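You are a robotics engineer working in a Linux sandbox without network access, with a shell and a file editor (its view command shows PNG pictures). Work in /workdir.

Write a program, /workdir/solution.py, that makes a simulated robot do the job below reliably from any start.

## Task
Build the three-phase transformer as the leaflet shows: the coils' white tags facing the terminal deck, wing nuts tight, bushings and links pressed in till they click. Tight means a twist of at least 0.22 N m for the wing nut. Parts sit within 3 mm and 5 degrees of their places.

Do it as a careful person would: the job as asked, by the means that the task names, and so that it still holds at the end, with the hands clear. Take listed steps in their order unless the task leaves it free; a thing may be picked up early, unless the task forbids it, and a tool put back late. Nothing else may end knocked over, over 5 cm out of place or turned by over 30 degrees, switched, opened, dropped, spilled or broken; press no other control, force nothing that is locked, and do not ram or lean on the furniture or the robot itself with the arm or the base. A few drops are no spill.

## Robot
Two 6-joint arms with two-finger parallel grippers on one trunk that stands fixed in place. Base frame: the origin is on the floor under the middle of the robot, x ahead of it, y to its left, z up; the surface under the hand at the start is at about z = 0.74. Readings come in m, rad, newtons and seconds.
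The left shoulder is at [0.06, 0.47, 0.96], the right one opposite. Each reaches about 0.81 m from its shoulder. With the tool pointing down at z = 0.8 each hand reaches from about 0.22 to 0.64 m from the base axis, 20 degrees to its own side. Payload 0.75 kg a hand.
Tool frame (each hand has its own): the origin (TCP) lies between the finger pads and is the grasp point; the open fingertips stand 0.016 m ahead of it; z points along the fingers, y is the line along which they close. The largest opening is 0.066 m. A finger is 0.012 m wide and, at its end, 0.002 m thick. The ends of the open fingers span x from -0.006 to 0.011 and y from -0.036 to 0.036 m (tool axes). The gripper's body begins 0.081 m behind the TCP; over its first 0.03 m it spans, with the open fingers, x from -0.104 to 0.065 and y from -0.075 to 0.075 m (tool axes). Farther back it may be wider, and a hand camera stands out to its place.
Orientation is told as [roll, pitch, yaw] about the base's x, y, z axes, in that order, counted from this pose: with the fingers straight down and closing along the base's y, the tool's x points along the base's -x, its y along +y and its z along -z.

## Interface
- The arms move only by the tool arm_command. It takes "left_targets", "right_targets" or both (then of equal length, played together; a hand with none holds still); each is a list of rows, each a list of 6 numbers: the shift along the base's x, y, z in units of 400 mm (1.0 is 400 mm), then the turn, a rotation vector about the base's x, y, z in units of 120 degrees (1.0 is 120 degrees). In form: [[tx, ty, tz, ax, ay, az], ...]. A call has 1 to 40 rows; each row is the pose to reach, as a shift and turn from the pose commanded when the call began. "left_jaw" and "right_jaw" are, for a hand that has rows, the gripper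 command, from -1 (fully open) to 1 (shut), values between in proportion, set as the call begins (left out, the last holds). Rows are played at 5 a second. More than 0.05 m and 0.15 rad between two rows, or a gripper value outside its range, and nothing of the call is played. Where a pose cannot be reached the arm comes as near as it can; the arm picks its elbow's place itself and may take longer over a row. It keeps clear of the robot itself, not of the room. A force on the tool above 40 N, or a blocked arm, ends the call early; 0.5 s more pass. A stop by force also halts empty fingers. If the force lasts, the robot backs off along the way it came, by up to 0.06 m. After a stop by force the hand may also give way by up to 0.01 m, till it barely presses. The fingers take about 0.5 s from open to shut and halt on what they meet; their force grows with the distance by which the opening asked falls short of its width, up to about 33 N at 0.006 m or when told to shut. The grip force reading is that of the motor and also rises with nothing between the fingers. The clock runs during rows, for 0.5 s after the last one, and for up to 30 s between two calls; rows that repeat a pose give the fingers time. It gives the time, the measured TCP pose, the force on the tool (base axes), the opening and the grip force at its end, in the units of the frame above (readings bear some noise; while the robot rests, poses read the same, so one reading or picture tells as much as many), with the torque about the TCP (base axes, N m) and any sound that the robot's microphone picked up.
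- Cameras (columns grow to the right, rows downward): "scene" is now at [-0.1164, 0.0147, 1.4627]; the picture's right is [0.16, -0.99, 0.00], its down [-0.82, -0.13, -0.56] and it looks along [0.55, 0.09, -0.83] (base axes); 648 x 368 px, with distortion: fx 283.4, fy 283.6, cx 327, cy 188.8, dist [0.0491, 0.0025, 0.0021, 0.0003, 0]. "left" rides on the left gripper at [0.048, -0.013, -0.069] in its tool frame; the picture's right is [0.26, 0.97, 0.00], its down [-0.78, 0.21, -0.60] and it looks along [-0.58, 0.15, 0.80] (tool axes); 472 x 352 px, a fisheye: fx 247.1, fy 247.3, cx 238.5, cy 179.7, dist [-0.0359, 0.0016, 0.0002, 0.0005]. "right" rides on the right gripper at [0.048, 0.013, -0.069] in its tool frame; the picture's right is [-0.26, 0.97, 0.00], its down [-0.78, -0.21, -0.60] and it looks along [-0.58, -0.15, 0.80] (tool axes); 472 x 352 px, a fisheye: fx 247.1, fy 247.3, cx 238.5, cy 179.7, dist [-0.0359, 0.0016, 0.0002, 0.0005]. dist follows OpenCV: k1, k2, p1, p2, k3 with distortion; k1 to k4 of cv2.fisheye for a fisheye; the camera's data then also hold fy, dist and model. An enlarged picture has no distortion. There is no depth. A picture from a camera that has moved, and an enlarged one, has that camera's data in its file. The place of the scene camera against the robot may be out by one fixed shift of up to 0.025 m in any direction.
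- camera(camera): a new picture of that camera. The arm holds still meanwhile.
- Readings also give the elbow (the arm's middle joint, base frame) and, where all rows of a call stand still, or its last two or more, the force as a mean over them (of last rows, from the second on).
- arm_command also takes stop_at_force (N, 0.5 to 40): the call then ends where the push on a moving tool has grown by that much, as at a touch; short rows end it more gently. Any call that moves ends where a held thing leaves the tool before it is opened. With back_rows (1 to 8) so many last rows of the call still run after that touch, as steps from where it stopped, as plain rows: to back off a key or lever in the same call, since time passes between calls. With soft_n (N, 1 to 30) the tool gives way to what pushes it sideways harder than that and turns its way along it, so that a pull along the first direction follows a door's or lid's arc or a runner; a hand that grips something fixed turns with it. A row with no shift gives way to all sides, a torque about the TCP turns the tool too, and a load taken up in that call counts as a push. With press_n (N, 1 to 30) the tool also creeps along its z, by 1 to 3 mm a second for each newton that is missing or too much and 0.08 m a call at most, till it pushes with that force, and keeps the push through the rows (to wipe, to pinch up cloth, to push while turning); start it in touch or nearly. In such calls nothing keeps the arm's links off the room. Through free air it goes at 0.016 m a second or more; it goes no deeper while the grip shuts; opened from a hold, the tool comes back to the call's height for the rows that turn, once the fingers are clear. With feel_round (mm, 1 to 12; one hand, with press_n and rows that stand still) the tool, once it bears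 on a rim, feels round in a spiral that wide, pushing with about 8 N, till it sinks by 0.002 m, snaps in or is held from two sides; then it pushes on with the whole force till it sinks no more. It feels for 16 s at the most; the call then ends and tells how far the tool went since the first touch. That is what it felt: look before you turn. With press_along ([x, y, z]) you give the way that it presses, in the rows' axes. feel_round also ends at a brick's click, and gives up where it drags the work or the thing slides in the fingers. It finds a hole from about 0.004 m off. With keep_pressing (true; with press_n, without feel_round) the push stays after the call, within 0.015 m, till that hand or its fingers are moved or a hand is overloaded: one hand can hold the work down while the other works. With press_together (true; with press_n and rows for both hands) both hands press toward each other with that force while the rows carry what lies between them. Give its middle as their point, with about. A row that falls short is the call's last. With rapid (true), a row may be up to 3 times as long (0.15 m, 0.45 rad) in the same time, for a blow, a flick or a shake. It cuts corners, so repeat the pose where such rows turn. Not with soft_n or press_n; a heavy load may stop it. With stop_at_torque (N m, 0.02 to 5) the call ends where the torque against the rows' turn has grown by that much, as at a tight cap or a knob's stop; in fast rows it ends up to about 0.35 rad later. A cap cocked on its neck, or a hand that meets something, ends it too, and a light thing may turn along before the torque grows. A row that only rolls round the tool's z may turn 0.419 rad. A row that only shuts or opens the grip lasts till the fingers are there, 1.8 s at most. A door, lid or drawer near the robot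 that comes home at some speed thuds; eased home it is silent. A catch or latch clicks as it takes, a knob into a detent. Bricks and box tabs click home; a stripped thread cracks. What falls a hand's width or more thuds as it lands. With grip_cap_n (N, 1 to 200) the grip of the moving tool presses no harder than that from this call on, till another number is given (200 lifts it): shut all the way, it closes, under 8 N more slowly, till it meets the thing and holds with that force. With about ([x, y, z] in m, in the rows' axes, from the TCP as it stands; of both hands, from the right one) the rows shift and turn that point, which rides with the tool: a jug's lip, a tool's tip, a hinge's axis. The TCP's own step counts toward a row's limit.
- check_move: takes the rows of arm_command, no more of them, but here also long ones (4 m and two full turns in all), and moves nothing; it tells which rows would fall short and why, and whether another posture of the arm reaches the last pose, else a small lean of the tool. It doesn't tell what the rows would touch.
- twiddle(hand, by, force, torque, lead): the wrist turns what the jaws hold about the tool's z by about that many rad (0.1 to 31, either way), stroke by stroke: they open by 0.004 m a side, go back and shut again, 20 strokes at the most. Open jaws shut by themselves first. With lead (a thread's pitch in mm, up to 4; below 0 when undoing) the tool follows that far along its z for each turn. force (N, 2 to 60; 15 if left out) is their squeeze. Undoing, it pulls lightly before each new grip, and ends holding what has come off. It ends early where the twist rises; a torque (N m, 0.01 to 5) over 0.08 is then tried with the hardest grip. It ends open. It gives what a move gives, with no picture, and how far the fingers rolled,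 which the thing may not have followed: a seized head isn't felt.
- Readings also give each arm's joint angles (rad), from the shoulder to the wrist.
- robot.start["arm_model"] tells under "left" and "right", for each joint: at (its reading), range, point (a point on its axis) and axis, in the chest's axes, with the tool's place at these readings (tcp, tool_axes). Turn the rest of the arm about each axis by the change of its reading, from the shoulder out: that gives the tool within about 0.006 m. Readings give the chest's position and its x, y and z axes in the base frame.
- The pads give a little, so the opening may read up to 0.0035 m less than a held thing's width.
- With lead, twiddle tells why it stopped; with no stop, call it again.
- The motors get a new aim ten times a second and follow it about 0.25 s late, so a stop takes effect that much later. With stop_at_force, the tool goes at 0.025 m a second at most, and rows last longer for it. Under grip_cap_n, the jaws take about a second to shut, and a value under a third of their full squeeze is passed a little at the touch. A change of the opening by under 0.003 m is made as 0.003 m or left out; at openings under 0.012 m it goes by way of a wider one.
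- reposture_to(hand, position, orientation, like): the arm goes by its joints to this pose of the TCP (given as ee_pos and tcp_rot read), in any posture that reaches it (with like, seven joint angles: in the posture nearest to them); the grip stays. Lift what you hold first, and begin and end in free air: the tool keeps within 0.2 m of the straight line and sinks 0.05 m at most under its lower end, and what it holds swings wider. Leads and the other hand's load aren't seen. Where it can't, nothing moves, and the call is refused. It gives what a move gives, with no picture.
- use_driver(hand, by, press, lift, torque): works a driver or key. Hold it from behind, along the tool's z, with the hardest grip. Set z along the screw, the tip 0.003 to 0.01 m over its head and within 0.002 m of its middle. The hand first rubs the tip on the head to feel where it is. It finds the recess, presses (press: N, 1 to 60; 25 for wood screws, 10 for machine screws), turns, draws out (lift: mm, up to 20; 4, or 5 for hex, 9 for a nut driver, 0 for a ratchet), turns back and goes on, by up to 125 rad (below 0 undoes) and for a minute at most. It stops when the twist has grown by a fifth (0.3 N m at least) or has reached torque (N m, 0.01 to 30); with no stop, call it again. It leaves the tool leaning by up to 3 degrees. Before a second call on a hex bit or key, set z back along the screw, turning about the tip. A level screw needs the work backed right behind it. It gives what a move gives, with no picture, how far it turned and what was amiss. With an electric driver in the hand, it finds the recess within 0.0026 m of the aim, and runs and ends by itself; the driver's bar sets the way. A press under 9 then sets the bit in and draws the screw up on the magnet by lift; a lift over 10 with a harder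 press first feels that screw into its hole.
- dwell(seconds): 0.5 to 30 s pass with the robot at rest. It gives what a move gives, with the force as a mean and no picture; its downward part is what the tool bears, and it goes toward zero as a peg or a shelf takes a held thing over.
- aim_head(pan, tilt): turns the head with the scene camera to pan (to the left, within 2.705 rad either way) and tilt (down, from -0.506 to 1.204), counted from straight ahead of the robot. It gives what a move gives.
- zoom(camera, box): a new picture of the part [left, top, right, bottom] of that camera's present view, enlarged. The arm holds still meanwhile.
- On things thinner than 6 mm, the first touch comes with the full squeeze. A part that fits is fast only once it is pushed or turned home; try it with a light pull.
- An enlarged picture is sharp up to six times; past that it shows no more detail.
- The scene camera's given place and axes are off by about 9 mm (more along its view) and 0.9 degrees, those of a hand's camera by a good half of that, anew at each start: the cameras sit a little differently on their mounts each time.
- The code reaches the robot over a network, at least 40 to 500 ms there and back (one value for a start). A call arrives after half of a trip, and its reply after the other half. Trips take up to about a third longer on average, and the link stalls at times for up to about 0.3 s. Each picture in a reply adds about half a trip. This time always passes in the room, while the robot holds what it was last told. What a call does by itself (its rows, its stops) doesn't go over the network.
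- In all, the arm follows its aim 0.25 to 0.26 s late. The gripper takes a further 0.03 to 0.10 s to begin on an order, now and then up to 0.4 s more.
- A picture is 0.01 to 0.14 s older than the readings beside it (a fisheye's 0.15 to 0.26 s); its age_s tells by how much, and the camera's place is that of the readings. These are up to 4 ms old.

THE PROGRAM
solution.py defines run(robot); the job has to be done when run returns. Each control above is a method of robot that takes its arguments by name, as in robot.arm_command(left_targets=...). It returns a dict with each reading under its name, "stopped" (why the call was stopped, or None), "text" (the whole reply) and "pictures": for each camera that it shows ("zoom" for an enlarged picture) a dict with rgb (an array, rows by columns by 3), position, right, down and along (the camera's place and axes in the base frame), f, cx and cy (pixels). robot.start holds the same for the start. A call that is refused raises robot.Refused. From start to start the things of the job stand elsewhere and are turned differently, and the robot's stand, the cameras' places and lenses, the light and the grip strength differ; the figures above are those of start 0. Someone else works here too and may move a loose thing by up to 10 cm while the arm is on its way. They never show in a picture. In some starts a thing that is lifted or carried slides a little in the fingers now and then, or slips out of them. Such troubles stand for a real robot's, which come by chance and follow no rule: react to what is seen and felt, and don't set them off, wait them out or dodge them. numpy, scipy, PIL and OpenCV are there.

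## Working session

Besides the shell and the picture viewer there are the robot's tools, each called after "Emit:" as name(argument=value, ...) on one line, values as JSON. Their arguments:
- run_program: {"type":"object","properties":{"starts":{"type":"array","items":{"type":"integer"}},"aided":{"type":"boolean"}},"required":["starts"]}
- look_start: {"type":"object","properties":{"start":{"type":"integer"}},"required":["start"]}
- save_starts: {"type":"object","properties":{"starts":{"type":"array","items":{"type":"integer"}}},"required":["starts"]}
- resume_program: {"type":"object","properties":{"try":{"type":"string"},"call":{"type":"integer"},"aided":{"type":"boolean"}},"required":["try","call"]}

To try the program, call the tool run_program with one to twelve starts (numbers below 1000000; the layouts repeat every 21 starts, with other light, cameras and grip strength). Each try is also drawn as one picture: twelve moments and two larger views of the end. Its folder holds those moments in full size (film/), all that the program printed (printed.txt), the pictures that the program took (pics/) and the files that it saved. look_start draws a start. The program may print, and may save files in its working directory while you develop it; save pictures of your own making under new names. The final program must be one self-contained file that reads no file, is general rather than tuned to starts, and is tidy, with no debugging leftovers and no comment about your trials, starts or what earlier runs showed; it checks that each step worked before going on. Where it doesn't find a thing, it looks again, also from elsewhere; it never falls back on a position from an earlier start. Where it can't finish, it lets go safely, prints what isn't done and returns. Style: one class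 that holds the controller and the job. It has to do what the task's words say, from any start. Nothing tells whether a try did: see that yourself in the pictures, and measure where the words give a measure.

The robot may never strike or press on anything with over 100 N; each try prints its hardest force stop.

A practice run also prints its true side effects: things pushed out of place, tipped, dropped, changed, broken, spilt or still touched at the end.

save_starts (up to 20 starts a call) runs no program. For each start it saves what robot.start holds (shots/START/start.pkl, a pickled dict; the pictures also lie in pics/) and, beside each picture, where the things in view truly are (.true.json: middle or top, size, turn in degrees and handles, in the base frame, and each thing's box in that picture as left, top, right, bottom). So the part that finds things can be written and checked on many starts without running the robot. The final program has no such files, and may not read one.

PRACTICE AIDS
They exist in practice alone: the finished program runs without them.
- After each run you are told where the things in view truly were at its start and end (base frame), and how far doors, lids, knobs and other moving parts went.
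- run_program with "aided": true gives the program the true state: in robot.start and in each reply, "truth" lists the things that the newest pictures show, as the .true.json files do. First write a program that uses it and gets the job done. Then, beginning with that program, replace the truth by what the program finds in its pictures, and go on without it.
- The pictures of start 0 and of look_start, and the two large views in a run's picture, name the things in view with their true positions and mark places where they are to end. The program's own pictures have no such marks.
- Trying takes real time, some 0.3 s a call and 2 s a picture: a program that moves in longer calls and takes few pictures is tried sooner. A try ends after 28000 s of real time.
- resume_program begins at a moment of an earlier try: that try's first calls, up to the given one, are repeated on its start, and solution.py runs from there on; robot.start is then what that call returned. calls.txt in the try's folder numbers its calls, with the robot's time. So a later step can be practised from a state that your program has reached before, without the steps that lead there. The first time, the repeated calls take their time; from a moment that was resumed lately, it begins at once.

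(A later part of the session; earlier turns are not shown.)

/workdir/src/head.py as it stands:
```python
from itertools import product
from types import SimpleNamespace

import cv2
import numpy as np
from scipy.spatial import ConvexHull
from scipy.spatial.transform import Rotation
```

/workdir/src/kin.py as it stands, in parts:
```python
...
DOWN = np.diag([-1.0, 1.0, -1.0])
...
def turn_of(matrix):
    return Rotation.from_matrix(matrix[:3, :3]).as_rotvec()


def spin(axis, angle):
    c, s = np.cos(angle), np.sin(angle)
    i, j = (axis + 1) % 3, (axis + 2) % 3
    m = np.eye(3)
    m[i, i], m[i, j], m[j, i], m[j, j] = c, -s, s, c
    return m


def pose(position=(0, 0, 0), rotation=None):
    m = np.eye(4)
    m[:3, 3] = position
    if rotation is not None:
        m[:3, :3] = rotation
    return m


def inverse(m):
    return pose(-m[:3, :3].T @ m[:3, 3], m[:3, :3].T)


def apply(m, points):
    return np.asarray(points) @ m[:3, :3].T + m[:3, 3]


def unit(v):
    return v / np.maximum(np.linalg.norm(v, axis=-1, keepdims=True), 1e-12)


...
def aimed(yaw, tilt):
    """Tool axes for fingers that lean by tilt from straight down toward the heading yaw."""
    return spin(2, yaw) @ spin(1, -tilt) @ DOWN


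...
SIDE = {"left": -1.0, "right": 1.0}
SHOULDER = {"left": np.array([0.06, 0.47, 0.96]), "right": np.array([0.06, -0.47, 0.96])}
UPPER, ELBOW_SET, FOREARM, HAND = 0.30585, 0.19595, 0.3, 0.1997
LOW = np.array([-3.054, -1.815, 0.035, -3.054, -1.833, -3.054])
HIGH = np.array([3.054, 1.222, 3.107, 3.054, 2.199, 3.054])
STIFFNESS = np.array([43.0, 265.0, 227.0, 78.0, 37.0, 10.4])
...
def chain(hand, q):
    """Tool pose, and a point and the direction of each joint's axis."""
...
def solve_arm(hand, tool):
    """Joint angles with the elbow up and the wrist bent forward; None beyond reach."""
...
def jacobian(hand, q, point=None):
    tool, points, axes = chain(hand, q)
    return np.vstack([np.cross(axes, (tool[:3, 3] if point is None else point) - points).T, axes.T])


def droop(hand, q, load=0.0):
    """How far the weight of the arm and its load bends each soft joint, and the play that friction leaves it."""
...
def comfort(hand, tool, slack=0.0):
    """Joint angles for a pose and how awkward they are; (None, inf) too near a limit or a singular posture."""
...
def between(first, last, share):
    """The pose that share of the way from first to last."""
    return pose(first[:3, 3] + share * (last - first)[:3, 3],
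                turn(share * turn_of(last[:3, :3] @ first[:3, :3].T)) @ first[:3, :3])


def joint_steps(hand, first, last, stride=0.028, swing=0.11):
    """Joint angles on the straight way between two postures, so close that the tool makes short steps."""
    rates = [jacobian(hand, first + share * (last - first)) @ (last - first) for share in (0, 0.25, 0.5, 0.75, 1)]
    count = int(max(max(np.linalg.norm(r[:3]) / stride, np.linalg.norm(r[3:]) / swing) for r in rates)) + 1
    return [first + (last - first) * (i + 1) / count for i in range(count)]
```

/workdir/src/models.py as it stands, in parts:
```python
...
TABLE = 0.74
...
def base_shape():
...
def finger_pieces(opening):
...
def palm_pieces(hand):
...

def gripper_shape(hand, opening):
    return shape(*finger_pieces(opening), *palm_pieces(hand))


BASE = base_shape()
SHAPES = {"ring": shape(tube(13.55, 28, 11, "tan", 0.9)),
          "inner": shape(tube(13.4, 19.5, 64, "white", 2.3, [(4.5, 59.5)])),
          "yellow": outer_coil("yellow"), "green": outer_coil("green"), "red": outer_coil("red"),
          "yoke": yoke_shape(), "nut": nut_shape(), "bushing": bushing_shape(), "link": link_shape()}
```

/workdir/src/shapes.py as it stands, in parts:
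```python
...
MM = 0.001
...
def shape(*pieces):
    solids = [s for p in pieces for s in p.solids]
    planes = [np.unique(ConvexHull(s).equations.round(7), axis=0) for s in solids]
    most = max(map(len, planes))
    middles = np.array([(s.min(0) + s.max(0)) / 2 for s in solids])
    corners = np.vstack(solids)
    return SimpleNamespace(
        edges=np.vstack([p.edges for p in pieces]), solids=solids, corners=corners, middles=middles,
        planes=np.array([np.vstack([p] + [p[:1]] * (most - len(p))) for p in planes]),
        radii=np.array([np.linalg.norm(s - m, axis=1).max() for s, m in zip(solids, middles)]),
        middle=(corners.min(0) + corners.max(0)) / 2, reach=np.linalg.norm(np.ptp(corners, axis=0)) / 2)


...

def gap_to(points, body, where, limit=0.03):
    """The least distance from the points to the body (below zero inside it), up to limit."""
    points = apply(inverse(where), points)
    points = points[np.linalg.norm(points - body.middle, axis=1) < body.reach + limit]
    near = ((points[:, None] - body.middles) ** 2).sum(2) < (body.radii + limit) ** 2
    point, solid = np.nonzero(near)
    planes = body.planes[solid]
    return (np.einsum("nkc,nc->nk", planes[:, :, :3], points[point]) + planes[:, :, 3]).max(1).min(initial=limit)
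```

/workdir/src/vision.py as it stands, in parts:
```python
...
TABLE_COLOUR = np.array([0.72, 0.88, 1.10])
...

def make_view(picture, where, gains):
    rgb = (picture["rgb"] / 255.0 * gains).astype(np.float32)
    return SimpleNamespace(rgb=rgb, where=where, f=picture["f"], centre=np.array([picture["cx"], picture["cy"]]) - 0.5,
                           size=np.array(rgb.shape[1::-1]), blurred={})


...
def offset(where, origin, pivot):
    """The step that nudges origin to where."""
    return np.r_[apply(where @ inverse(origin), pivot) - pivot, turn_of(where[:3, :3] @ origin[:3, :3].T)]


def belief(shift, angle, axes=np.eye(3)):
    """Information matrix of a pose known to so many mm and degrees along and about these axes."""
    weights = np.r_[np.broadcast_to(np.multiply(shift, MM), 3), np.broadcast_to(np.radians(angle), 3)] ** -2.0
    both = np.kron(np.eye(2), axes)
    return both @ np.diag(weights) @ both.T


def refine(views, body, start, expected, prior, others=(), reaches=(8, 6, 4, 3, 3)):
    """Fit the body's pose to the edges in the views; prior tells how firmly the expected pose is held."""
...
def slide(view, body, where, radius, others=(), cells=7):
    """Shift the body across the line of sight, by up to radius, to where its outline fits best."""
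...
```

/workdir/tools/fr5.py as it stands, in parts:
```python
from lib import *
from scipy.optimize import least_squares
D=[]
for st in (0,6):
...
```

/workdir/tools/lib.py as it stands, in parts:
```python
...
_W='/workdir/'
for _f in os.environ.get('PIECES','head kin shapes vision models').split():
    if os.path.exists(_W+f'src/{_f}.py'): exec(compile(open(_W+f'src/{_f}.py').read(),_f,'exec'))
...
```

```bash
cd /workdir
python - <<'E'
s=open('/workdir/src/shapes.py').read()
a=s.index('def gap_to')
s=s[:a]+'''def skin(solids, spacing):
    """Points about that far apart all over the solids' faces."""
    points = []
    for solid in solids:
        for corners in solid[ConvexHull(solid).simplices]:
            count = int(np.linalg.norm(corners - np.roll(corners, 1, 0), axis=1).max() / spacing * 2) + 1
            shares = np.array([(i, j, count - i - j) for i in range(count + 1) for j in range(count + 1 - i)])
            points.append(shares @ corners / count)
    points = np.vstack(list(solids) + points)
    first = np.unique(np.floor(points / spacing).astype(int), axis=0, return_index=True)[1]
    return points[np.union1d(first, np.arange(sum(map(len, solids))))]


def clearance(points, margins, things, limit=0.012):
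    """The least room, up to limit, between points with their margins and the table or these placed shapes."""
    least = min(limit, (points[:, 2] - TABLE - margins).min())
    low, high = points.min(0), points.max(0)
    for body, where in things:
        middle, span = apply(where, body.middle), body.reach + limit + margins.max()
        if np.linalg.norm(middle - np.clip(middle, low, high)) > span:
            continue
        close = ((points - middle) ** 2).sum(1) < span ** 2
        local, spare = apply(inverse(where), points[close]), margins[close]
        boxed = np.abs(local[:, None] - body.middles) - body.halves < (limit + spare)[:, None, None]
        point, solid = np.nonzero(boxed.all(2))
        planes = body.planes[solid]
        gaps = (np.einsum("nkc,nc->nk", planes[:, :, :3], local[point]) + planes[:, :, 3]).max(1) - spare[point]
        least = gaps.min(initial=least)
    return least
'''
s=s.replace('''        radii=np.array([np.linalg.norm(s - m, axis=1).max() for s, m in zip(solids, middles)]),
''','''        radii=np.array([np.linalg.norm(s - m, axis=1).max() for s, m in zip(solids, middles)]),
        halves=np.array([np.ptp(s, axis=0) / 2 for s in solids]),
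''')
open('/workdir/src/shapes.py','w').write(s)
s=open('/workdir/src/models.py').read()
a=s.index('def gripper_shape'); b=s.index('BASE = base_shape()')
s=s[:a]+'''@cache
def fingers_shape(millimetres):
    return shape(*finger_pieces(millimetres * MM))


@cache
def gripper_skin(hand, millimetres):
    """Points on the gripper at that opening, and the room that each should keep from other things."""
    pieces = finger_pieces(millimetres * MM)
    groups = [(pieces[::2], 0.003, 0.001), (pieces[1::2], 0.007, 0.003), (palm_pieces(hand), 0.011, 0.005)]
    points = [skin([s for p in group for s in p.solids], spacing) for group, spacing, _ in groups]
    return np.vstack(points), np.concatenate([np.full(len(p), g[2]) for p, g in zip(points, groups)])


'''+s[b:]
s+='''PLATFORM = (shape(box((-300, 170), (-700, 700), (700, 840), "dark", seen=False)), pose())
LEAFLET = shape(box((0, 110), (-190, 190), (0, 275), "white", seen=False))
'''
open('/workdir/src/models.py','w').write(s)
s=open('/workdir/src/head.py').read()
s=s.replace('from itertools import product','from functools import cache\nfrom itertools import product').replace('from scipy.spatial import ConvexHull','from scipy.optimize import least_squares\nfrom scipy.spatial import ConvexHull')
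open('/workdir/src/head.py','w').write(s)
s=open('/workdir/src/vision.py').read()
s=s.replace('''def make_view(picture, where, gains):''','''def camera_pose(picture):
    left, _, right = np.linalg.svd(np.array([picture["right"], picture["down"], picture["along"]]).T)
    return pose(picture["position"], left @ right)


def frame_box(lens, where, points):
    """The box round these points in the whole picture of a camera with this lens and pose."""
    local = apply(inverse(where), points)
    local[:, 2] = np.maximum(local[:, 2], 0.2 * np.linalg.norm(local, axis=1))
    matrix = np.array([[lens["f"], 0, lens["cx"]], [0, lens["fy"], lens["cy"]], [0, 0, 1]])
    mapping = cv2.fisheye.projectPoints if lens["model"] == "fisheye" else cv2.projectPoints
    pixels = mapping(local[None], np.zeros(3), np.zeros(3), matrix, np.array(lens["dist"], float))[0].reshape(-1, 2)
    size = np.array(lens["rgb"].shape[1::-1])
    return np.r_[np.clip(pixels.min(0), 0, size - 40), np.clip(pixels.max(0), 40, size)]


def table_gains(rgb):
    """Colour gains that give the table its usual colour."""
    pixels = rgb.reshape(-1, 3) + 1.0
    red, green, blue = pixels.T
    table = pixels[(blue > red * 1.1) & (blue < red * 2.1) & (green > red * 1.02) & (green < blue)]
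    if len(table) < 500:
        return np.ones(3)
    gains = TABLE_COLOUR / np.median(table / table.mean(1, keepdims=True), 0)
    return gains / gains.mean()


def make_view(picture, where, gains):''')
open('/workdir/src/vision.py','w').write(s)
E
cat > src/control.py <<'E'


class TransformerBuilder:
    """Drives the two arms and builds the transformer."""

    def __init__(self, robot):
        self.robot = robot
        self.lenses = robot.start["pictures"]
        self.gains = {}
        self.scene_fix = pose()
        self.base = None
        self.fixtures = [PLATFORM]
        self.parts = []
        self.sightings = []
        self.random = np.random.default_rng(0)
        self.arms = [SimpleNamespace(hand=hand, offsets=np.zeros(6), held=None, grip=None, mount=None, lens=None)
                     for hand in SIDE]
        self.take_readings(robot.start)
        for arm in self.arms:
            arm.command = arm.motors - droop(arm.hand, arm.motors)[0]
            arm.lean = np.zeros(6)

    # ------------------------------------------------------------ readings

    def call(self, name, **arguments):
        reply = getattr(self.robot, name)(**arguments)
        if "left_ee_pos" in reply:
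            self.take_readings(reply)
        return reply

    def take_readings(self, reply):
        for arm in self.arms:
            hand = arm.hand
            arm.motors = np.delete(reply[hand + "_joint angles"], 2)
            rotation = Rotation.from_euler("xyz", reply[hand + "_tcp_rot"]).as_matrix() @ DOWN
            self.fit_motors(arm, pose(reply[hand + "_ee_pos"], rotation), 0.0006)
            arm.opening = reply[hand + "_width"]
            arm.force, arm.torque = np.array(reply[hand + "_ft_force"]), np.array(reply[hand + "_torque"])

    @staticmethod
    def fit_motors(arm, reported, spread):
        """Refine the joint angles, known to within spread, by a reported tool pose."""
        now, rates = chain(arm.hand, arm.motors)[0], jacobian(arm.hand, arm.motors)
        weighted = rates.T @ belief(0.12, 0.03)
        arm.motors = arm.motors + np.linalg.solve(weighted @ rates + np.eye(6) / spread ** 2,
                                                  weighted @ offset(reported, now, now[:3, 3]))

    @staticmethod
    def joints(arm):
        return arm.motors + arm.offsets

    def tool(self, arm):
        return chain(arm.hand, self.joints(arm))[0]

    # ------------------------------------------------------------ moving

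    def follow(self, arm, path, efforts=None, touching=False, rest=1, **options):
        """Drive the joints through these angles, allowing for droop and friction; efforts are extra joint torques.

        Returns the reason for an early stop, or None, and the robot's words.
        """
        hand, before, commands = arm.hand, self.joints(arm), []
        load = WEIGHTS.get(arm.held.kind, 0.0) if arm.held else 0.0
        first = before
        for i, q in enumerate(path):
            bent, play = droop(hand, q, load)
            arm.lean = np.where(np.abs(q - before) > 3e-4, np.sign(q - before), arm.lean)
            pushed = 0 if efforts is None else efforts[i] / STIFFNESS
            aim, last = q - arm.offsets - bent + arm.lean * play + pushed, commands[-1] if commands else arm.command
            commands += joint_steps(hand, last, aim, 0.048, 0.14)
            before = q
        commands += commands[-1:] * rest
        words = ""
        for i in range(0, len(commands), 40):
            origin = chain(hand, arm.command)[0]
            rows = [offset(chain(hand, c)[0], origin, origin[:3, 3]) / ROW_UNITS for c in commands[i:i + 40]]
            reply = self.call("arm_command", **{hand + "_targets": np.array(rows).tolist()}, **options)
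            arm.command, words = commands[i:i + 40][-1], words + reply["text"]
            if reply["stopped"]:
                arm.command, arm.lean = arm.motors - droop(hand, self.joints(arm), load)[0], np.zeros(6)
                return reply["stopped"], words
        if not touching and efforts is None:
            bent, play = droop(hand, self.joints(arm), load)
            driven = np.abs(self.joints(arm) - first) > 0.003
            arm.command = np.where(driven & (arm.lean != 0), arm.motors - bent + arm.lean * play, arm.command)
        return None, words

    def line(self, arm, goal, stride=0.012, start=None):
        """Joint angles along the straight way to a pose; None where it leaves the arm's reach."""
        start = self.tool(arm) if start is None else start
        span = offset(goal, start, start[:3, 3])
        count = int(max(np.linalg.norm(span[:3]) / stride, np.linalg.norm(span[3:]) / 0.1)) + 1
        path = [comfort(arm.hand, between(start, goal, (i + 1) / count), 0.12)[0] for i in range(count)]
        return None if any(q is None for q in path) else path

    def settle(self, arm, goal, within=0.0005, tries=4):
        """Creep up on a pose; the sticky wrist is left alone unless it is well off. Returns the miss."""
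        for _ in range(tries):
            now, q = self.tool(arm), self.joints(arm)
            miss, rates = offset(goal, now, now[:3, 3]), jacobian(arm.hand, q)
            skewed = np.linalg.norm(miss[3:]) > 0.016
            if not skewed and np.linalg.norm(miss[:3] * [1, 1, 0.5]) < within:
                break
            used = 6 if skewed else 3
            rates = rates[:used, :used]
            step = np.linalg.solve(rates.T @ rates + 1e-4 * np.eye(used), rates.T @ miss[:used])
            if self.follow(arm, [q + np.r_[step, np.zeros(6 - used)]])[0]:
                break
        return (goal - self.tool(arm))[:3, 3]

    def set_jaws(self, arm, opening, **options):
        jaw = float(np.clip(1 - opening / 0.033, -1, 1))
        return self.call("arm_command", **{arm.hand + "_targets": [[0.0] * 6] * 2, arm.hand + "_jaw": jaw}, **options)

    # ------------------------------------------------------------ finding a way

    def things(self, without=None):
        """Every shape that stands in the room, with its pose."""
        held = [arm.held for arm in self.arms]
        parts = [p for p in self.parts if p is not without and not any(p is h for h in held)]
        return self.fixtures + [(BASE, self.base)] + [(SHAPES[p.kind], p.where) for p in parts]

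    def hand_skin(self, arm, opening):
        points, margins = gripper_skin(arm.hand, int(np.ceil(opening / MM / 2)) * 2)
        if arm.held is None:
            return points, margins
        load = apply(arm.grip, SHAPES[arm.held.kind].corners)
        return np.vstack([points, load]), np.r_[margins, np.full(len(load), 0.003)]

    def route(self, arm, goal, room=0.012):
        """Joint angles to a posture, keeping that room from things except near both ends; None if none is found."""
        hand, start, things = arm.hand, self.joints(arm), self.things()
        points, margins = self.hand_skin(arm, arm.opening)

        def room_at(q):
            return clearance(apply(chain(hand, q)[0], points), margins, things, room)

        ends = [(chain(hand, q)[0][:3, 3], room_at(q)) for q in (start, goal)]

        def free(first, last):
            for q in joint_steps(hand, first, last, 0.014, 0.08):
                place = chain(hand, q)[0][:3, 3]
                wanted = min(gap - 0.001 + 0.1 * np.linalg.norm(place - end) for end, gap in ends)
                if room_at(q) < min(wanted, 0.9 * room):
                    return False
            return True

        def raised(q, lift, fold, jitter=0.0):
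            step = np.array([0, -lift - 0.5 * fold, fold, 0, 0, 0]) + jitter * self.random.normal(size=6)
            return np.clip(q + step, np.maximum(LOW + 0.1, [-4, -4, 0.45, -4, 0.2, -4]), HIGH - 0.1)

        ways = [(0, 0, 0), (0.1, 0, 0), (0.2, 0, 0), (0.33, 0, 0), (0.15, 0.3, 0), (0.3, 0.3, 0), (0.45, 0.1, 0)]
        ways += [(self.random.uniform(0.05, 0.5), self.random.uniform(-0.2, 0.5), 0.08) for _ in range(25)]
        exits, entries = [], []
        for way in ways:
            out, into = (raised(q, *way) if way[0] else q for q in (start, goal))
            new_exits = [out] if free(start, out) else []
            new_entries = [into] if free(into, goal) else []
            pairs = list(product(new_exits, entries)) + list(product(exits + new_exits, new_entries))
            exits, entries = exits + new_exits, entries + new_entries
            for out, into in pairs[-6:]:
                if free(out, into):
                    legs = [(start, out), (out, into), (into, goal)]
                    return [q for a, b in legs if a is not b for q in joint_steps(hand, a, b) + [b]]
        return None

    def travel(self, arm, goal, room=0.012):
        """Go to a posture through free air; True on arrival."""
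        path = self.route(arm, goal, room)
        return path is not None and self.follow(arm, path, rest=0)[0] is None

    def park(self, arm):
        goal = solve_arm(arm.hand, pose((0.22, -SIDE[arm.hand] * 0.55, 1.12), DOWN))
        if np.abs(goal - self.joints(arm)).max() < 0.15:
            return True
        if self.base is None:
            return self.follow(arm, joint_steps(arm.hand, self.joints(arm), goal))[0] is None
        return self.travel(arm, goal)

    # ------------------------------------------------------------ looking

    def scene_view(self, points):
        """An enlarged picture of these points from the head."""
        lens = self.lenses["scene"]
        box = frame_box(lens, self.scene_fix @ camera_pose(lens), points)
        picture = self.call("zoom", camera="scene", box=box.tolist())["pictures"]["zoom"]
        if "scene" not in self.gains:
            self.gains["scene"] = table_gains(picture["rgb"])
        return make_view(picture, self.scene_fix @ camera_pose(picture), self.gains["scene"])

    def hand_view(self, arm, points):
        """An enlarged picture of these points from the hand."""
        box = frame_box(self.lenses[arm.hand], self.tool(arm) @ arm.lens, points)
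        picture = self.call("zoom", camera=arm.hand, box=box.tolist())["pictures"]["zoom"]
        self.fit_motors(arm, camera_pose(picture) @ inverse(arm.mount), 0.02)
        return make_view(picture, self.tool(arm) @ arm.lens, self.gains[arm.hand])

    def blockers(self, without=None):
        """What may hide an outline: the parts, the fingers and what they hold."""
        found = [(body, where, 0.001) for body, where in self.things(without)[len(self.fixtures):]]
        for arm in self.arms:
            found.append((fingers_shape(round(arm.opening / MM)), self.tool(arm), 0.001))
            if arm.held and arm.held is not without:
                found.append((SHAPES[arm.held.kind], self.tool(arm) @ arm.grip, 0.002))
        return [entry for entry in found if entry[0] is not without]

    # ------------------------------------------------------------ calibration

    def calibrate_lens(self, arm):
        """Find where the hand's camera truly sits, by the fingers in its picture."""
        self.follow(arm, [self.joints(arm)], rest=0)
        self.set_jaws(arm, 0.04)
        picture = self.call("zoom", camera=arm.hand, box=[118, 70, 358, 290])["pictures"]["zoom"]
        before = chain(arm.hand, arm.motors)[0]
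        self.call("dwell", seconds=0.5)
        arm.mount = inverse(between(before, chain(arm.hand, arm.motors)[0], 0.5)) @ camera_pose(picture)
        self.gains[arm.hand] = table_gains(self.lenses[arm.hand]["rgb"])
        view, fingers = make_view(picture, arm.mount, self.gains[arm.hand]), shape(*finger_pieces(arm.opening))
        found = refine([view], fingers, slide(view, fingers, pose(), 0.012)[0], pose(), belief(5, 0.5), (),
                       (14, 10, 6, 4, 3, 3))
        arm.lens = inverse(found.where) @ arm.mount
        return found.score

    def sight_base(self, arm, radius):
        """Look at the base from the hand and keep the sighting for the calibration."""
        view = self.hand_view(arm, apply(self.base, BASE.corners * 1.15))
        others, where = self.blockers(BASE), self.base
        for reach in (radius, radius / 4):
            where = slide(view, BASE, where, reach, others)[0]
        found = refine([view], BASE, where, where, belief(20, 4), others, (12, 10, 8, 6, 4, 3, 3))
        if found.score > 0.55 and found.support > 120:
            self.sightings.append((arm, arm.motors, inverse(found.where) @ self.tool(arm)))
            self.fit_offsets()
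        return found

    def fit_offsets(self):
        """Fit the joints' zero errors and the base's place to all sightings."""
        guess = self.base

        def placed(x):
            return pose((*(guess[:2, 3] + x[:2]), TABLE), spin(2, x[2] + turn_of(guess)[2]))

        def misses(x):
            offsets, rows = dict(zip(SIDE, x[3:].reshape(2, 6))), []
            for arm, motors, tool_in_base in self.sightings:
                tool = chain(arm.hand, motors + offsets[arm.hand])[0]
                rows.append(offset(placed(x) @ tool_in_base, tool, tool[:3, 3]) / ([0.0006] * 3 + [0.003] * 3))
            return np.r_[np.ravel(rows), x / np.r_[0.03, 0.03, 0.1, np.tile([0.01, 0.02, 0.02, 0.06, 0.06, 0.1], 2)]]

        start = np.r_[np.zeros(3), self.arms[0].offsets, self.arms[1].offsets]
        best = least_squares(misses, start, loss="soft_l1", f_scale=2.0, x_scale=0.01).x
        self.base = placed(best)
        for arm, offsets in zip(self.arms, best[3:].reshape(2, 6)):
            arm.offsets = offsets

    def calibrate_arm(self, arm):
        """Look at the base with the wrist in many postures."""
        side, target = SIDE[arm.hand], apply(self.base, (-0.04, 0, 0.05))
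        points, margins = gripper_skin(arm.hand, 66)
        self.set_jaws(arm, 0.066)
        for heading, tilt, roll in ((0.7, 0.1, 0), (1.4, 0.3, 0.2), (1.3, 0.8, -0.3), (0.7, 0.5, 0.45),
                                    (0.1, 0.8, 0.2), (0.0, 0.2, -0.3), (0.7, 0.45, -0.45)):
            rotation = spin(2, side * heading) @ spin(1, -tilt) @ spin(0, side * roll) @ DOWN
            for distance, back in product((0.22, 0.26, 0.3), (0, 0.04, 0.08, 0.12)):
                eye = target - distance * rotation @ arm.lens[:3, 2] + back * unit(SHOULDER[arm.hand] - target)
                tool = pose(eye - rotation @ arm.lens[:3, 3], rotation)
                q, cost = comfort(arm.hand, tool)
                if cost < 1.5 and clearance(apply(tool, points), margins, self.things(), 0.04) > 0.035:
                    if self.travel(arm, q, 0.035):
                        self.sight_base(arm, 0.012 if self.sighted(arm) > 1 else 0.035)
                    break
        return self.sighted(arm) >= 3

    def sighted(self, arm):
        return sum(entry[0] is arm for entry in self.sightings)
E
cat > src/consts.py <<'E'

ROW_UNITS = np.array([0.4] * 3 + [np.radians(120)] * 3)
WEIGHTS = {}
E
cat > tools/dev.py <<'E'


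# ================================================================ DEV ONLY
import pickle, time, os
np.set_printoptions(suppress=True, linewidth=200, precision=2)


class Dev(TransformerBuilder):
    def __init__(s, robot):
        s.n = 0; s.log = []; s.views = []; s.last = robot.start; s.t0 = time.time()
        super().__init__(robot)

    def call(s, name, **k):
        r = super().call(name, **k); s.n += 1
        if 'left_ee_pos' in r: s.last = r
        if 'truth' in r: s.truth = r['truth']
        extra = [l for l in r['text'].split('\n') if not l.startswith(('left', 'right', 'time', 'chest', 'head')) and name not in ('zoom', 'camera')]
        if extra or r.get('stopped'): s.say('   robot:', name, extra, r.get('stopped') or '')
        s.log.append(dict(n=s.n, name=name, args=k, motors=[a.motors for a in s.arms], reply={a: b for a, b in r.items() if a not in ('pictures', 'text', 'truth')}))
        return r

    def say(s, *a): print(f"[{s.n} {s.last['time']:.0f}s]", *a, flush=True)

    def keep(s, view, camera):
        s.views.append(dict(n=s.n, camera=camera, rgb=cv2.imencode('.png', (np.clip(view.rgb, 0, 1) * 255).astype(np.uint8))[1], where=view.where, f=view.f, centre=view.centre,
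                            base=s.base, tools=[s.tool(a) for a in s.arms], openings=[a.opening for a in s.arms], held=[(a.held.kind, a.grip) if a.held else None for a in s.arms],
                            parts=[dict(vars(p)) for p in s.parts]))
        view.tag = len(s.views) - 1
        return view

    def scene_view(s, *a, **k): return s.keep(super().scene_view(*a, **k), 'scene')

    def hand_view(s, arm, *a, **k): return s.keep(super().hand_view(arm, *a, **k), arm.hand)

    def checkpoint(s, label=''):
        state = {k: v for k, v in vars(s).items() if k not in ('robot', 'log', 'views', 'last')}
        pickle.dump(state, open(f'ckpt_{s.n}.pkl', 'wb')); s.say('checkpoint', label)

    def restore(s, path):
        vars(s).update(pickle.load(open('/workdir/runs/' + path, 'rb'))); s.t0 = time.time()
        if 'left_ee_pos' in s.robot.start: s.take_readings(s.robot.start)

    def finish(s):
        pickle.dump(s.log, open('log.pkl', 'wb')); pickle.dump(s.views, open('views.pkl', 'wb')); s.say('real', round(time.time() - s.t0))


def run(robot):
    job = Dev(robot)
    try:
        experiment(job)
    finally:
        job.finish()
E
cat > build.sh <<'E'
#!/bin/bash
# build.sh [experiment file]  -> solution.py (dev build if an experiment is given)
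cd /workdir
P=""; for f in head kin shapes vision models consts grips finding control survey handling job; do [ -f src/$f.py ] && P="$P src/$f.py"; done
python - $1 $P <<'F'
import sys
a=sys.argv[1:]; exp=a.pop(0) if not a[0].startswith('src/') else None
out=''
for f in a:
    t=open(f).read().strip('\n')
    out+=('' if not out else '\n\n' if t.startswith('    ') or f.endswith(('kin.py','consts.py')) else '\n\n\n')+t
out+='\n'+(open('tools/dev.py').read()+'\n\n'+open(exp).read() if exp else '\n\ndef run(robot):\n    TransformerBuilder(robot).build()\n')
compile(out,'solution.py','exec'); open('solution.py','w').write(out)
F
E
chmod +x build.sh; mkdir -p exp; cat > exp/e1.py <<'E'
def find_base(s):
    for a in s.arms: s.park(a)
    s.call('aim_head',pan=0,tilt=0.9); s.lenses=dict(s.lenses,scene=s.call('camera',camera='scene')['pictures']['scene'])
    v=s.scene_view(np.array(list(product((0.38,0.75),(-0.35,0.35),(0.74,0.85))))); c=[]
    for x,y in product((0.5,0.56,0.62,0.68),np.arange(-0.21,0.22,0.06)):
        c.append(slide(v,BASE,pose((x,y,TABLE)),0.035))
    c.sort(key=lambda t:-t[1]); rs=[]
    for w,sc in c[:4]:
        e=v.where[:3,3]; w[:3,3]=e+(w[:3,3]-e)*(TABLE-e[2])/(w[2,3]-e[2]); rs.append(refine([v],BASE,w,w,belief((30,30,1),(.5,.5,15)),(),(6,5,4,3,3)))
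    r=max(rs,key=lambda r:r.score); s.base=pose((*r.where[:2,3],TABLE),spin(2,turn_of(r.where)[2])); s.say('base',s.base[:3,3]*1000,r.score)
    s.fixtures.append((LEAFLET,s.base@pose((0.16,0,0))))
    s.fixtures.append((shape(box((150,800),(-700,700),(700,810),'dark',seen=False)),pose()))
    for a in s.arms: s.say('lens',s.calibrate_lens(a),(a.lens-a.mount)[:3,3]*1000)
    for a in s.arms:
        s.say('cal',s.calibrate_arm(a),s.sighted(a),np.degrees(a.offsets),s.base[:3,3]*1000,np.degrees(turn_of(s.base))); s.park(a)
    s.fixtures.pop()
    E=np.array([offset(s.base@t,chain(a.hand,m+a.offsets)[0],chain(a.hand,m+a.offsets)[0][:3,3]) for a,m,t in s.sightings])*1000; s.say('resid',E.std(0),np.abs(E).max(0))
    s.checkpoint('calibrated')

def experiment(s):
    find_base(s); rng=np.random.default_rng(0)
    for a in s.arms:
        sd=SIDE[a.hand]
        for k in range(7):
            while True:
                G=pose(s.base[:3,3]+[rng.uniform(-.1,0),rng.uniform(-.07,.07),rng.uniform(.19,.21)],aimed(sd*rng.uniform(0,1.4),rng.uniform(.5,1.)))
                if comfort(a.hand,G)[0] is not None and s.line(a,G,start=pose((0,0,.02))@G): break
            s.travel(a,comfort(a.hand,pose((0,0,.02))@G,.1)[0]); s.follow(a,s.line(a,G))
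            for j in range(3):
                if j: G=pose(rng.normal(0,0.002,3))@G
                out=[]
                for i in range(4):
                    m=offset(G,s.tool(a),s.tool(a)[:3,3])*1000; out.append(f'{m[0]:5.1f}{m[1]:5.1f}{m[2]:5.1f} r{np.linalg.norm(m[3:]):3.0f}')
                    if i<3: s.settle(a,G,0.0003,1)
                s.say(a.hand[0],f'bend {s.joints(a)[2]-ELBOW_SET:.2f}',' | '.join(out))
        s.park(a)
E
./build.sh exp/e1.py && sed -i "s/'head kin shapes vision models'/'head kin shapes vision models consts grips finding'/" tools/lib.py && cd tools && python - <<'E' | cut -c1-200 | head -20
from lib import *
t=time.time(); p,m=gripper_skin('left',66); print(len(p),time.time()-t)
T=pose((0.55,0.05,0.86),aimed(-.7,.7)); th=[PLATFORM,(BASE,pose((.57,0,.74)))]
t=time.time()
for i in range(100): c=clearance(apply(T,p),m,th)
print(c,(time.time()-t)*10,'ms')
E
```

```text
1712 0.02621626853942871
-0.0069159590458727 1.3937735557556152 ms
```

Emit:
run_program(starts=[0,6])

```text
start 0: the program ran to its end; ended at 287 s after 187 calls; force stops 0; side effects: none; picture: runs/009_start0/film.png
truly, at the start (base frame, m): end ring middle [0.421, 0.236, 0.745], turned 22.0 degrees; inner coil middle [0.503, 0.188, 0.772], turned 63.0 degrees; yellow outer coil middle [0.601, 0.123, 0.768], turned -165.0 degrees; end ring middle [0.351, 0.111, 0.745], turned 70.0 degrees; inner coil middle [0.625, 0.268, 0.772], turned 170.0 degrees; green outer coil middle [0.544, 0.402, 0.768], turned -27.0 degrees; end ring middle [0.505, 0.278, 0.745], turned -84.0 degrees; inner coil middle [0.452, 0.415, 0.772], turned -179.0 degrees; red outer coil middle [0.641, -0.012, 0.768], turned 44.0 degrees; top yoke middle [0.526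, -0.48, 0.75], turned 83.0 degrees; plug-in bushing middle [0.629, -0.204, 0.753], turned -85.0 degrees; plug-in bushing middle [0.537, -0.317, 0.753], turned 82.0 degrees; plug-in bushing middle [0.37, -0.125, 0.753], turned 18.0 degrees; wing nut middle [0.623, -0.274, 0.748], turned -82.0 degrees; star link middle [0.598, -0.411, 0.747], turned -17.0 degrees; wing nut middle [0.362, -0.442, 0.748], turned -126.0 degrees
truly, at the end (base frame, m): end ring middle [0.421, 0.236, 0.745], turned 22.0 degrees; inner coil middle [0.503, 0.188, 0.772], turned 63.0 degrees; yellow outer coil middle [0.601, 0.123, 0.768], turned -165.0 degrees; end ring middle [0.351, 0.111, 0.745], turned 70.0 degrees; inner coil middle [0.625, 0.268, 0.772], turned 170.0 degrees; green outer coil middle [0.544, 0.402, 0.768], turned -27.0 degrees; end ring middle [0.505, 0.278, 0.745], turned -84.0 degrees; inner coil middle [0.452, 0.415, 0.772], turned -179.0 degrees; red outer coil middle [0.641, -0.012, 0.768], turned 44.0 degrees; top yoke middle [0.526, -0.48, 0.75], turned 83.0 degrees; plug-in bushing middle [0.629, -0.204, 0.753], turned -85.0 degrees; plug-in bushing middle [0.537, -0.317, 0.753], turned 82.0 degrees; plug-in bushing middle [0.37, -0.125, 0.753], turned 18.0 degrees; wing nut middle [0.623, -0.274, 0.748], turned -82.0 degrees; star link middle [0.598, -0.411, 0.747], turned -17.0 degrees; wing nut middle [0.362, -0.442, 0.748], turned -126.0 degrees
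73s] l bend 0.70  -1.9  0.3  4.5 r  6 |  -1.9 -0.8 -1.2 r  5 |  -1.1 -0.1 -4.3 r  3 |  -0.9 -0.5 -2.8 r  2
[116 195s] r bend 1.05  -0.7  0.5 -0.2 r  6 |  -0.7  0.8  1.4 r  6 |  -1.0  0.7  1.2 r  6 |  -0.8  0.8  1.2 r  6
[119 198s] r bend 1.06   0.4 -3.7  2.0 r  6 |   0.8 -0.6  1.5 r  6 |  -0.7  0.2 -0.3 r  8 |   0.7  0.6  0.7 r  7
[122 202s] r bend 1.05  -0.5  0.8  0.6 r  7 |  -0.2 -0.3 -0.5 r  4 |   0.5 -0.1 -0.9 r  3 |  -1.0 -0.8 -1.8 r  5
[127 208s] r bend 0.74  -0.9  0.5 -0.3 r  4 |  -0.1  0.7  1.6 r  7 |  -1.0 -0.6 -1.1 r  5 |   1.1  0.0  1.3 r  7
[130 211s] r bend 0.70   2.8  2.4  2.9 r  7 |   0.3  0.6 -0.6 r 13 |  -1.4 -0.9 -3.6 r 22 |   0.2  1.5 -0.2 r  8
[131 212s] r bend 0.69   1.8  1.6 -3.0 r  8 |   0.0 -0.0 -0.0 r  8 |   0.0 -0.0 -0.0 r  8 |   0.0 -0.0 -0.0 r  8
[136 220s] r bend 1.32   0.5  0.1 -2.4 r  8 |  -0.2 -0.4 -0.5 r 11 |   0.5  0.2  1.2 r  7 |   0.0  1.9  1.7 r 13
[139 224s] r bend 1.32  -1.1 -0.1 -0.4 r 13 |   0.7  0.3  2.3 r 12 |   0.3  0.6  1.8 r 11 |  -0.4  0.0  0.2 r  9
[142 227s] r bend 1.32   0.1  0.7  2.8 r  9 |  -0.4  0.4  1.5 r  9 |  -0.3  1.5  2.1 r 11 |  -0.4  0.5  1.1 r 12
[147 234s] r bend 1.07  -1.1  0.3 -0.3 r  5 |  -0.8  1.5  1.7 r  8 |  -0.2  0.4  0.7 r  6 |  -0.4  0.3  0.0 r  5
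[150 237s] r bend 1.07   2.1  1.0  0.9 r  5 |   0.7 -1.3 -1.5 r 12 |   1.4 -0.7  0.4 r  8 |   0.1 -0.7 -0.8 r  9
[153 240s] r bend 1.06   0.8  0.1 -0.2 r  9 |   0.6 -0.2 -0.5 r  9 |   0.5 -0.3 -0.5 r  9 |   0.3 -0.4 -0.7 r 10
[158 246s] r bend 0.92   0.4 -1.1 -1.5 r  5 |   0.9 -0.6  0.9 r  5 |   0.0 -1.5 -1.3 r  6 |   0.8 -0.8 -0.2 r  3
[161 250s] r bend 0.93   0.2 -0.6 -1.9 r  3 |   0.3 -0.5 -1.1 r  4 |   0.5 -0.4 -0.5 r  4 |   0.6 -0.3  0.7 r  5
[164 253s] r bend 0.93  -0.4 -0.3 -2.3 r  5 |   0.7 -0.2  1.2 r 10 |   0.5 -0.2 -1.8 r  6 |  -0.8 -1.5 -3.8 r  8
[169 261s] r bend 1.29   0.5  0.0 -3.0 r  6 |  -1.3  0.6  0.9 r  7 |   1.2 -0.4  1.4 r  3 |   0.0 -0.3 -1.8 r  5
[172 264s] r bend 1.30   0.2 -3.3  1.5 r  5 |   2.1 -0.3  2.5 r  7 |   0.2 -1.9 -1.9 r 13 |   0.7 -1.9 -0.9 r 11
[175 268s] r bend 1.29   2.5  0.2 -0.8 r 11 |  -0.3 -0.8 -0.8 r 11 |   0.2 -0.3  0.2 r  7 |   0.3 -0.3  0.0 r  7
[180 274s] r bend 1.01   0.0 -0.3  0.2 r  5 |   0.3  0.0  2.2 r  3 |   0.2 -0.1  1.1 r  5 |  -0.0 -0.1  0.3 r  6
[183 277s] r bend 1.01   2.0 -4.0 -0.1 r  6 |  -0.9  0.2 -0.1 r  7 |  -0.8  0.2 -0.4 r  9 |  -0.9  0.2 -0.7 r 10
[186 281s] r bend 1.02  -1.3 -1.9  0.5 r 10 |  -0.7 -1.3  0.1 r 10 |   1.5 -0.3  1.0 r  8 |  -0.2 -0.1 -2.0 r 16
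[187 287s] real 172

start 6: the program ran to its end; ended at 289 s after 194 calls; force stops 0; side effects: none; picture: runs/009_start6/film.png
truly, at the start (base frame, m): end ring middle [0.486, 0.285, 0.745], turned -78.0 degrees; inner coil middle [0.446, 0.203, 0.772], turned -80.0 degrees; yellow outer coil middle [0.58, 0.331, 0.768], turned 9.0 degrees; end ring middle [0.351, 0.214, 0.745], turned -120.0 degrees; inner coil middle [0.686, 0.483, 0.772], turned -142.0 degrees; green outer coil middle [0.769, 0.315, 0.768], turned -158.0 degrees; end ring middle [0.223, 0.289, 0.745], turned -96.0 degrees; inner coil middle [0.473, 0.432, 0.772], turned 119.0 degrees; red outer coil middle [0.368, -0.024, 0.768], turned 92.0 degrees; top yoke middle [0.644, -0.144, 0.75], turned 95.0 degrees; plug-in bushing middle [0.615, 0.179, 0.753], turned 176.0 degrees; plug-in bushing middle [0.511, -0.241, 0.753], turned -117.0 degrees; plug-in bushing middle [0.501, -0.156, 0.753], turned 104.0 degrees; wing nut middle [0.369, 0.056, 0.748], turned 142.0 degrees; star link middle [0.364, -0.237, 0.747], turned -14.0 degrees; wing nut middle [0.669, -0.27, 0.748], turned -26.0 degrees
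truly, at the end (base frame, m): end ring middle [0.486, 0.285, 0.745], turned -78.0 degrees; inner coil middle [0.446, 0.203, 0.772], turned -80.0 degrees; yellow outer coil middle [0.58, 0.331, 0.768], turned 9.0 degrees; end ring middle [0.351, 0.214, 0.745], turned -120.0 degrees; inner coil middle [0.686, 0.483, 0.772], turned -142.0 degrees; green outer coil middle [0.769, 0.315, 0.768], turned -158.0 degrees; end ring middle [0.223, 0.289, 0.745], turned -96.0 degrees; inner coil middle [0.473, 0.432, 0.772], turned 119.0 degrees; red outer coil middle [0.368, -0.024, 0.768], turned 92.0 degrees; top yoke middle [0.644, -0.144, 0.75], turned 95.0 degrees; plug-in bushing middle [0.615, 0.179, 0.753], turned 176.0 degrees; plug-in bushing middle [0.511, -0.241, 0.753], turned -117.0 degrees; plug-in bushing middle [0.501, -0.156, 0.753], turned 104.0 degrees; wing nut middle [0.369, 0.056, 0.748], turned 142.0 degrees; star link middle [0.364, -0.237, 0.747], turned -14.0 degrees; wing nut middle [0.669, -0.27, 0.748], turned -26.0 degrees
79s] l bend 0.60   3.1  0.3  4.0 r 12 |   2.9  0.9  2.9 r 15 |   1.7  2.0 -0.8 r 23 |   2.2  1.0 -0.6 r  2
[121 199s] r bend 0.65  -1.1  1.0  1.0 r  9 |  -1.0  1.1  2.1 r  5 |  -2.7 -0.5 -6.1 r 10 |  -0.5  0.1 -0.8 r  6
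[124 202s] r bend 0.64   0.8  1.2  1.8 r  6 |   0.9  0.1  4.7 r  3 |   0.7 -0.1  2.1 r  2 |   0.1  0.3  1.5 r  4
[127 206s] r bend 0.64  -1.4  3.7  0.9 r  4 |  -0.7  3.1  5.0 r  9 |  -0.5  1.7  2.7 r  8 |  -0.4  1.8  2.4 r  8
[132 212s] r bend 0.99   0.0  1.0 -1.7 r 10 |  -2.8 -0.0 -1.7 r 10 |  -0.4  1.3  2.7 r  6 |  -0.9  1.5  1.6 r  4
[135 215s] r bend 0.99  -2.3  2.7 -2.9 r  4 |  -2.2  2.9 -2.5 r  6 |  -2.2  2.8 -1.1 r  8 |  -1.7  2.4  0.6 r 11
[138 218s] r bend 0.99  -0.9  1.3  0.8 r 11 |  -1.8  1.8  0.1 r 11 |  -0.6  0.9  0.4 r 13 |  -1.7  1.3 -1.5 r  9
[143 225s] r bend 0.36  -0.9  0.9  1.0 r  9 |  -0.9  0.9 -4.3 r  3 |  -1.1  0.3  2.6 r  6 |  -1.4  1.2  1.1 r  7
[146 228s] r bend 0.34   0.1  2.9  3.5 r  7 |  -0.2  1.7  3.8 r 11 |  -0.3 -0.9 -2.4 r 18 |   1.4  0.6 -0.9 r  3
[149 231s] r bend 0.29   2.9  2.3 -0.8 r  3 |   2.0  0.7 -2.6 r 14 |  -1.0 -2.8-16.5 r 41 |  -0.0  1.7  5.1 r 10
[154 238s] r bend 0.49   0.4 -0.9 -6.5 r  9 |   0.5 -0.9  9.3 r 16 |   0.2 -1.2 -5.5 r 11 |   1.5 -0.3  1.8 r  7
[157 241s] r bend 0.44   2.2  2.4  1.7 r  7 |   1.3  0.1 -4.1 r 16 |   0.1 -0.8 -8.2 r 23 |   0.8  0.5 -7.0 r  8
[160 244s] r bend 0.38   2.9  3.3 -4.7 r  8 |   0.9 -1.0 -1.3 r  8 |   0.6 -1.1  1.2 r  7 |   1.0 -0.1  1.0 r  5
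[165 250s] r bend 0.65  -1.0  1.8 -2.2 r  6 |  -1.2  0.6  0.9 r  4 |  -0.2  1.1  1.3 r  9 |  -0.4 -0.1 -1.5 r 14
[168 253s] r bend 0.65   0.4  0.5 -2.2 r 14 |   1.5 -0.3 -0.4 r 10 |   0.7  0.5  0.0 r  7 |   0.5  0.4 -0.1 r  7
[171 256s] r bend 0.65  -3.3  0.1 -1.7 r  7 |  -1.8 -0.1 -1.3 r  9 |  -1.9 -0.2 -1.8 r  8 |  -2.2 -0.1 -2.4 r  7
[176 262s] r bend 0.52  -0.4  1.3  1.0 r  7 |  -1.3  0.2 -1.1 r 10 |   0.8  1.9 -2.7 r  5 |   0.3 -0.0 -0.8 r  9
[179 265s] r bend 0.54  -4.5  1.0 -1.4 r  9 |  -0.5  2.1  5.5 r 13 |  -0.6 -1.0 -0.3 r  4 |   0.8 -0.6  2.0 r  6
[182 268s] r bend 0.55  -0.3 -1.0  5.7 r  6 |   0.2  0.4  8.8 r 14 |   0.0  0.7  8.1 r 13 |   0.1 -0.1  3.0 r  7
[187 275s] r bend 0.94  -0.3 -0.7 -1.7 r  7 |   0.2  0.2  3.1 r  7 |  -2.8  2.0 -3.9 r  8 |  -0.2  1.8  1.3 r  3
[190 278s] r bend 0.94  -0.5 -1.2  3.3 r  3 |  -0.0  0.4  0.8 r  7 |   1.0 -1.1 -0.3 r  6 |   1.1 -1.0 -0.5 r  5
[193 281s] r bend 0.96  -2.7 -1.5 -0.9 r  5 |   1.8 -3.3  0.2 r 11 |   1.2 -1.5 -0.1 r  5 |   1.3 -1.1  0.2 r  7
[194 289s] real 176
```

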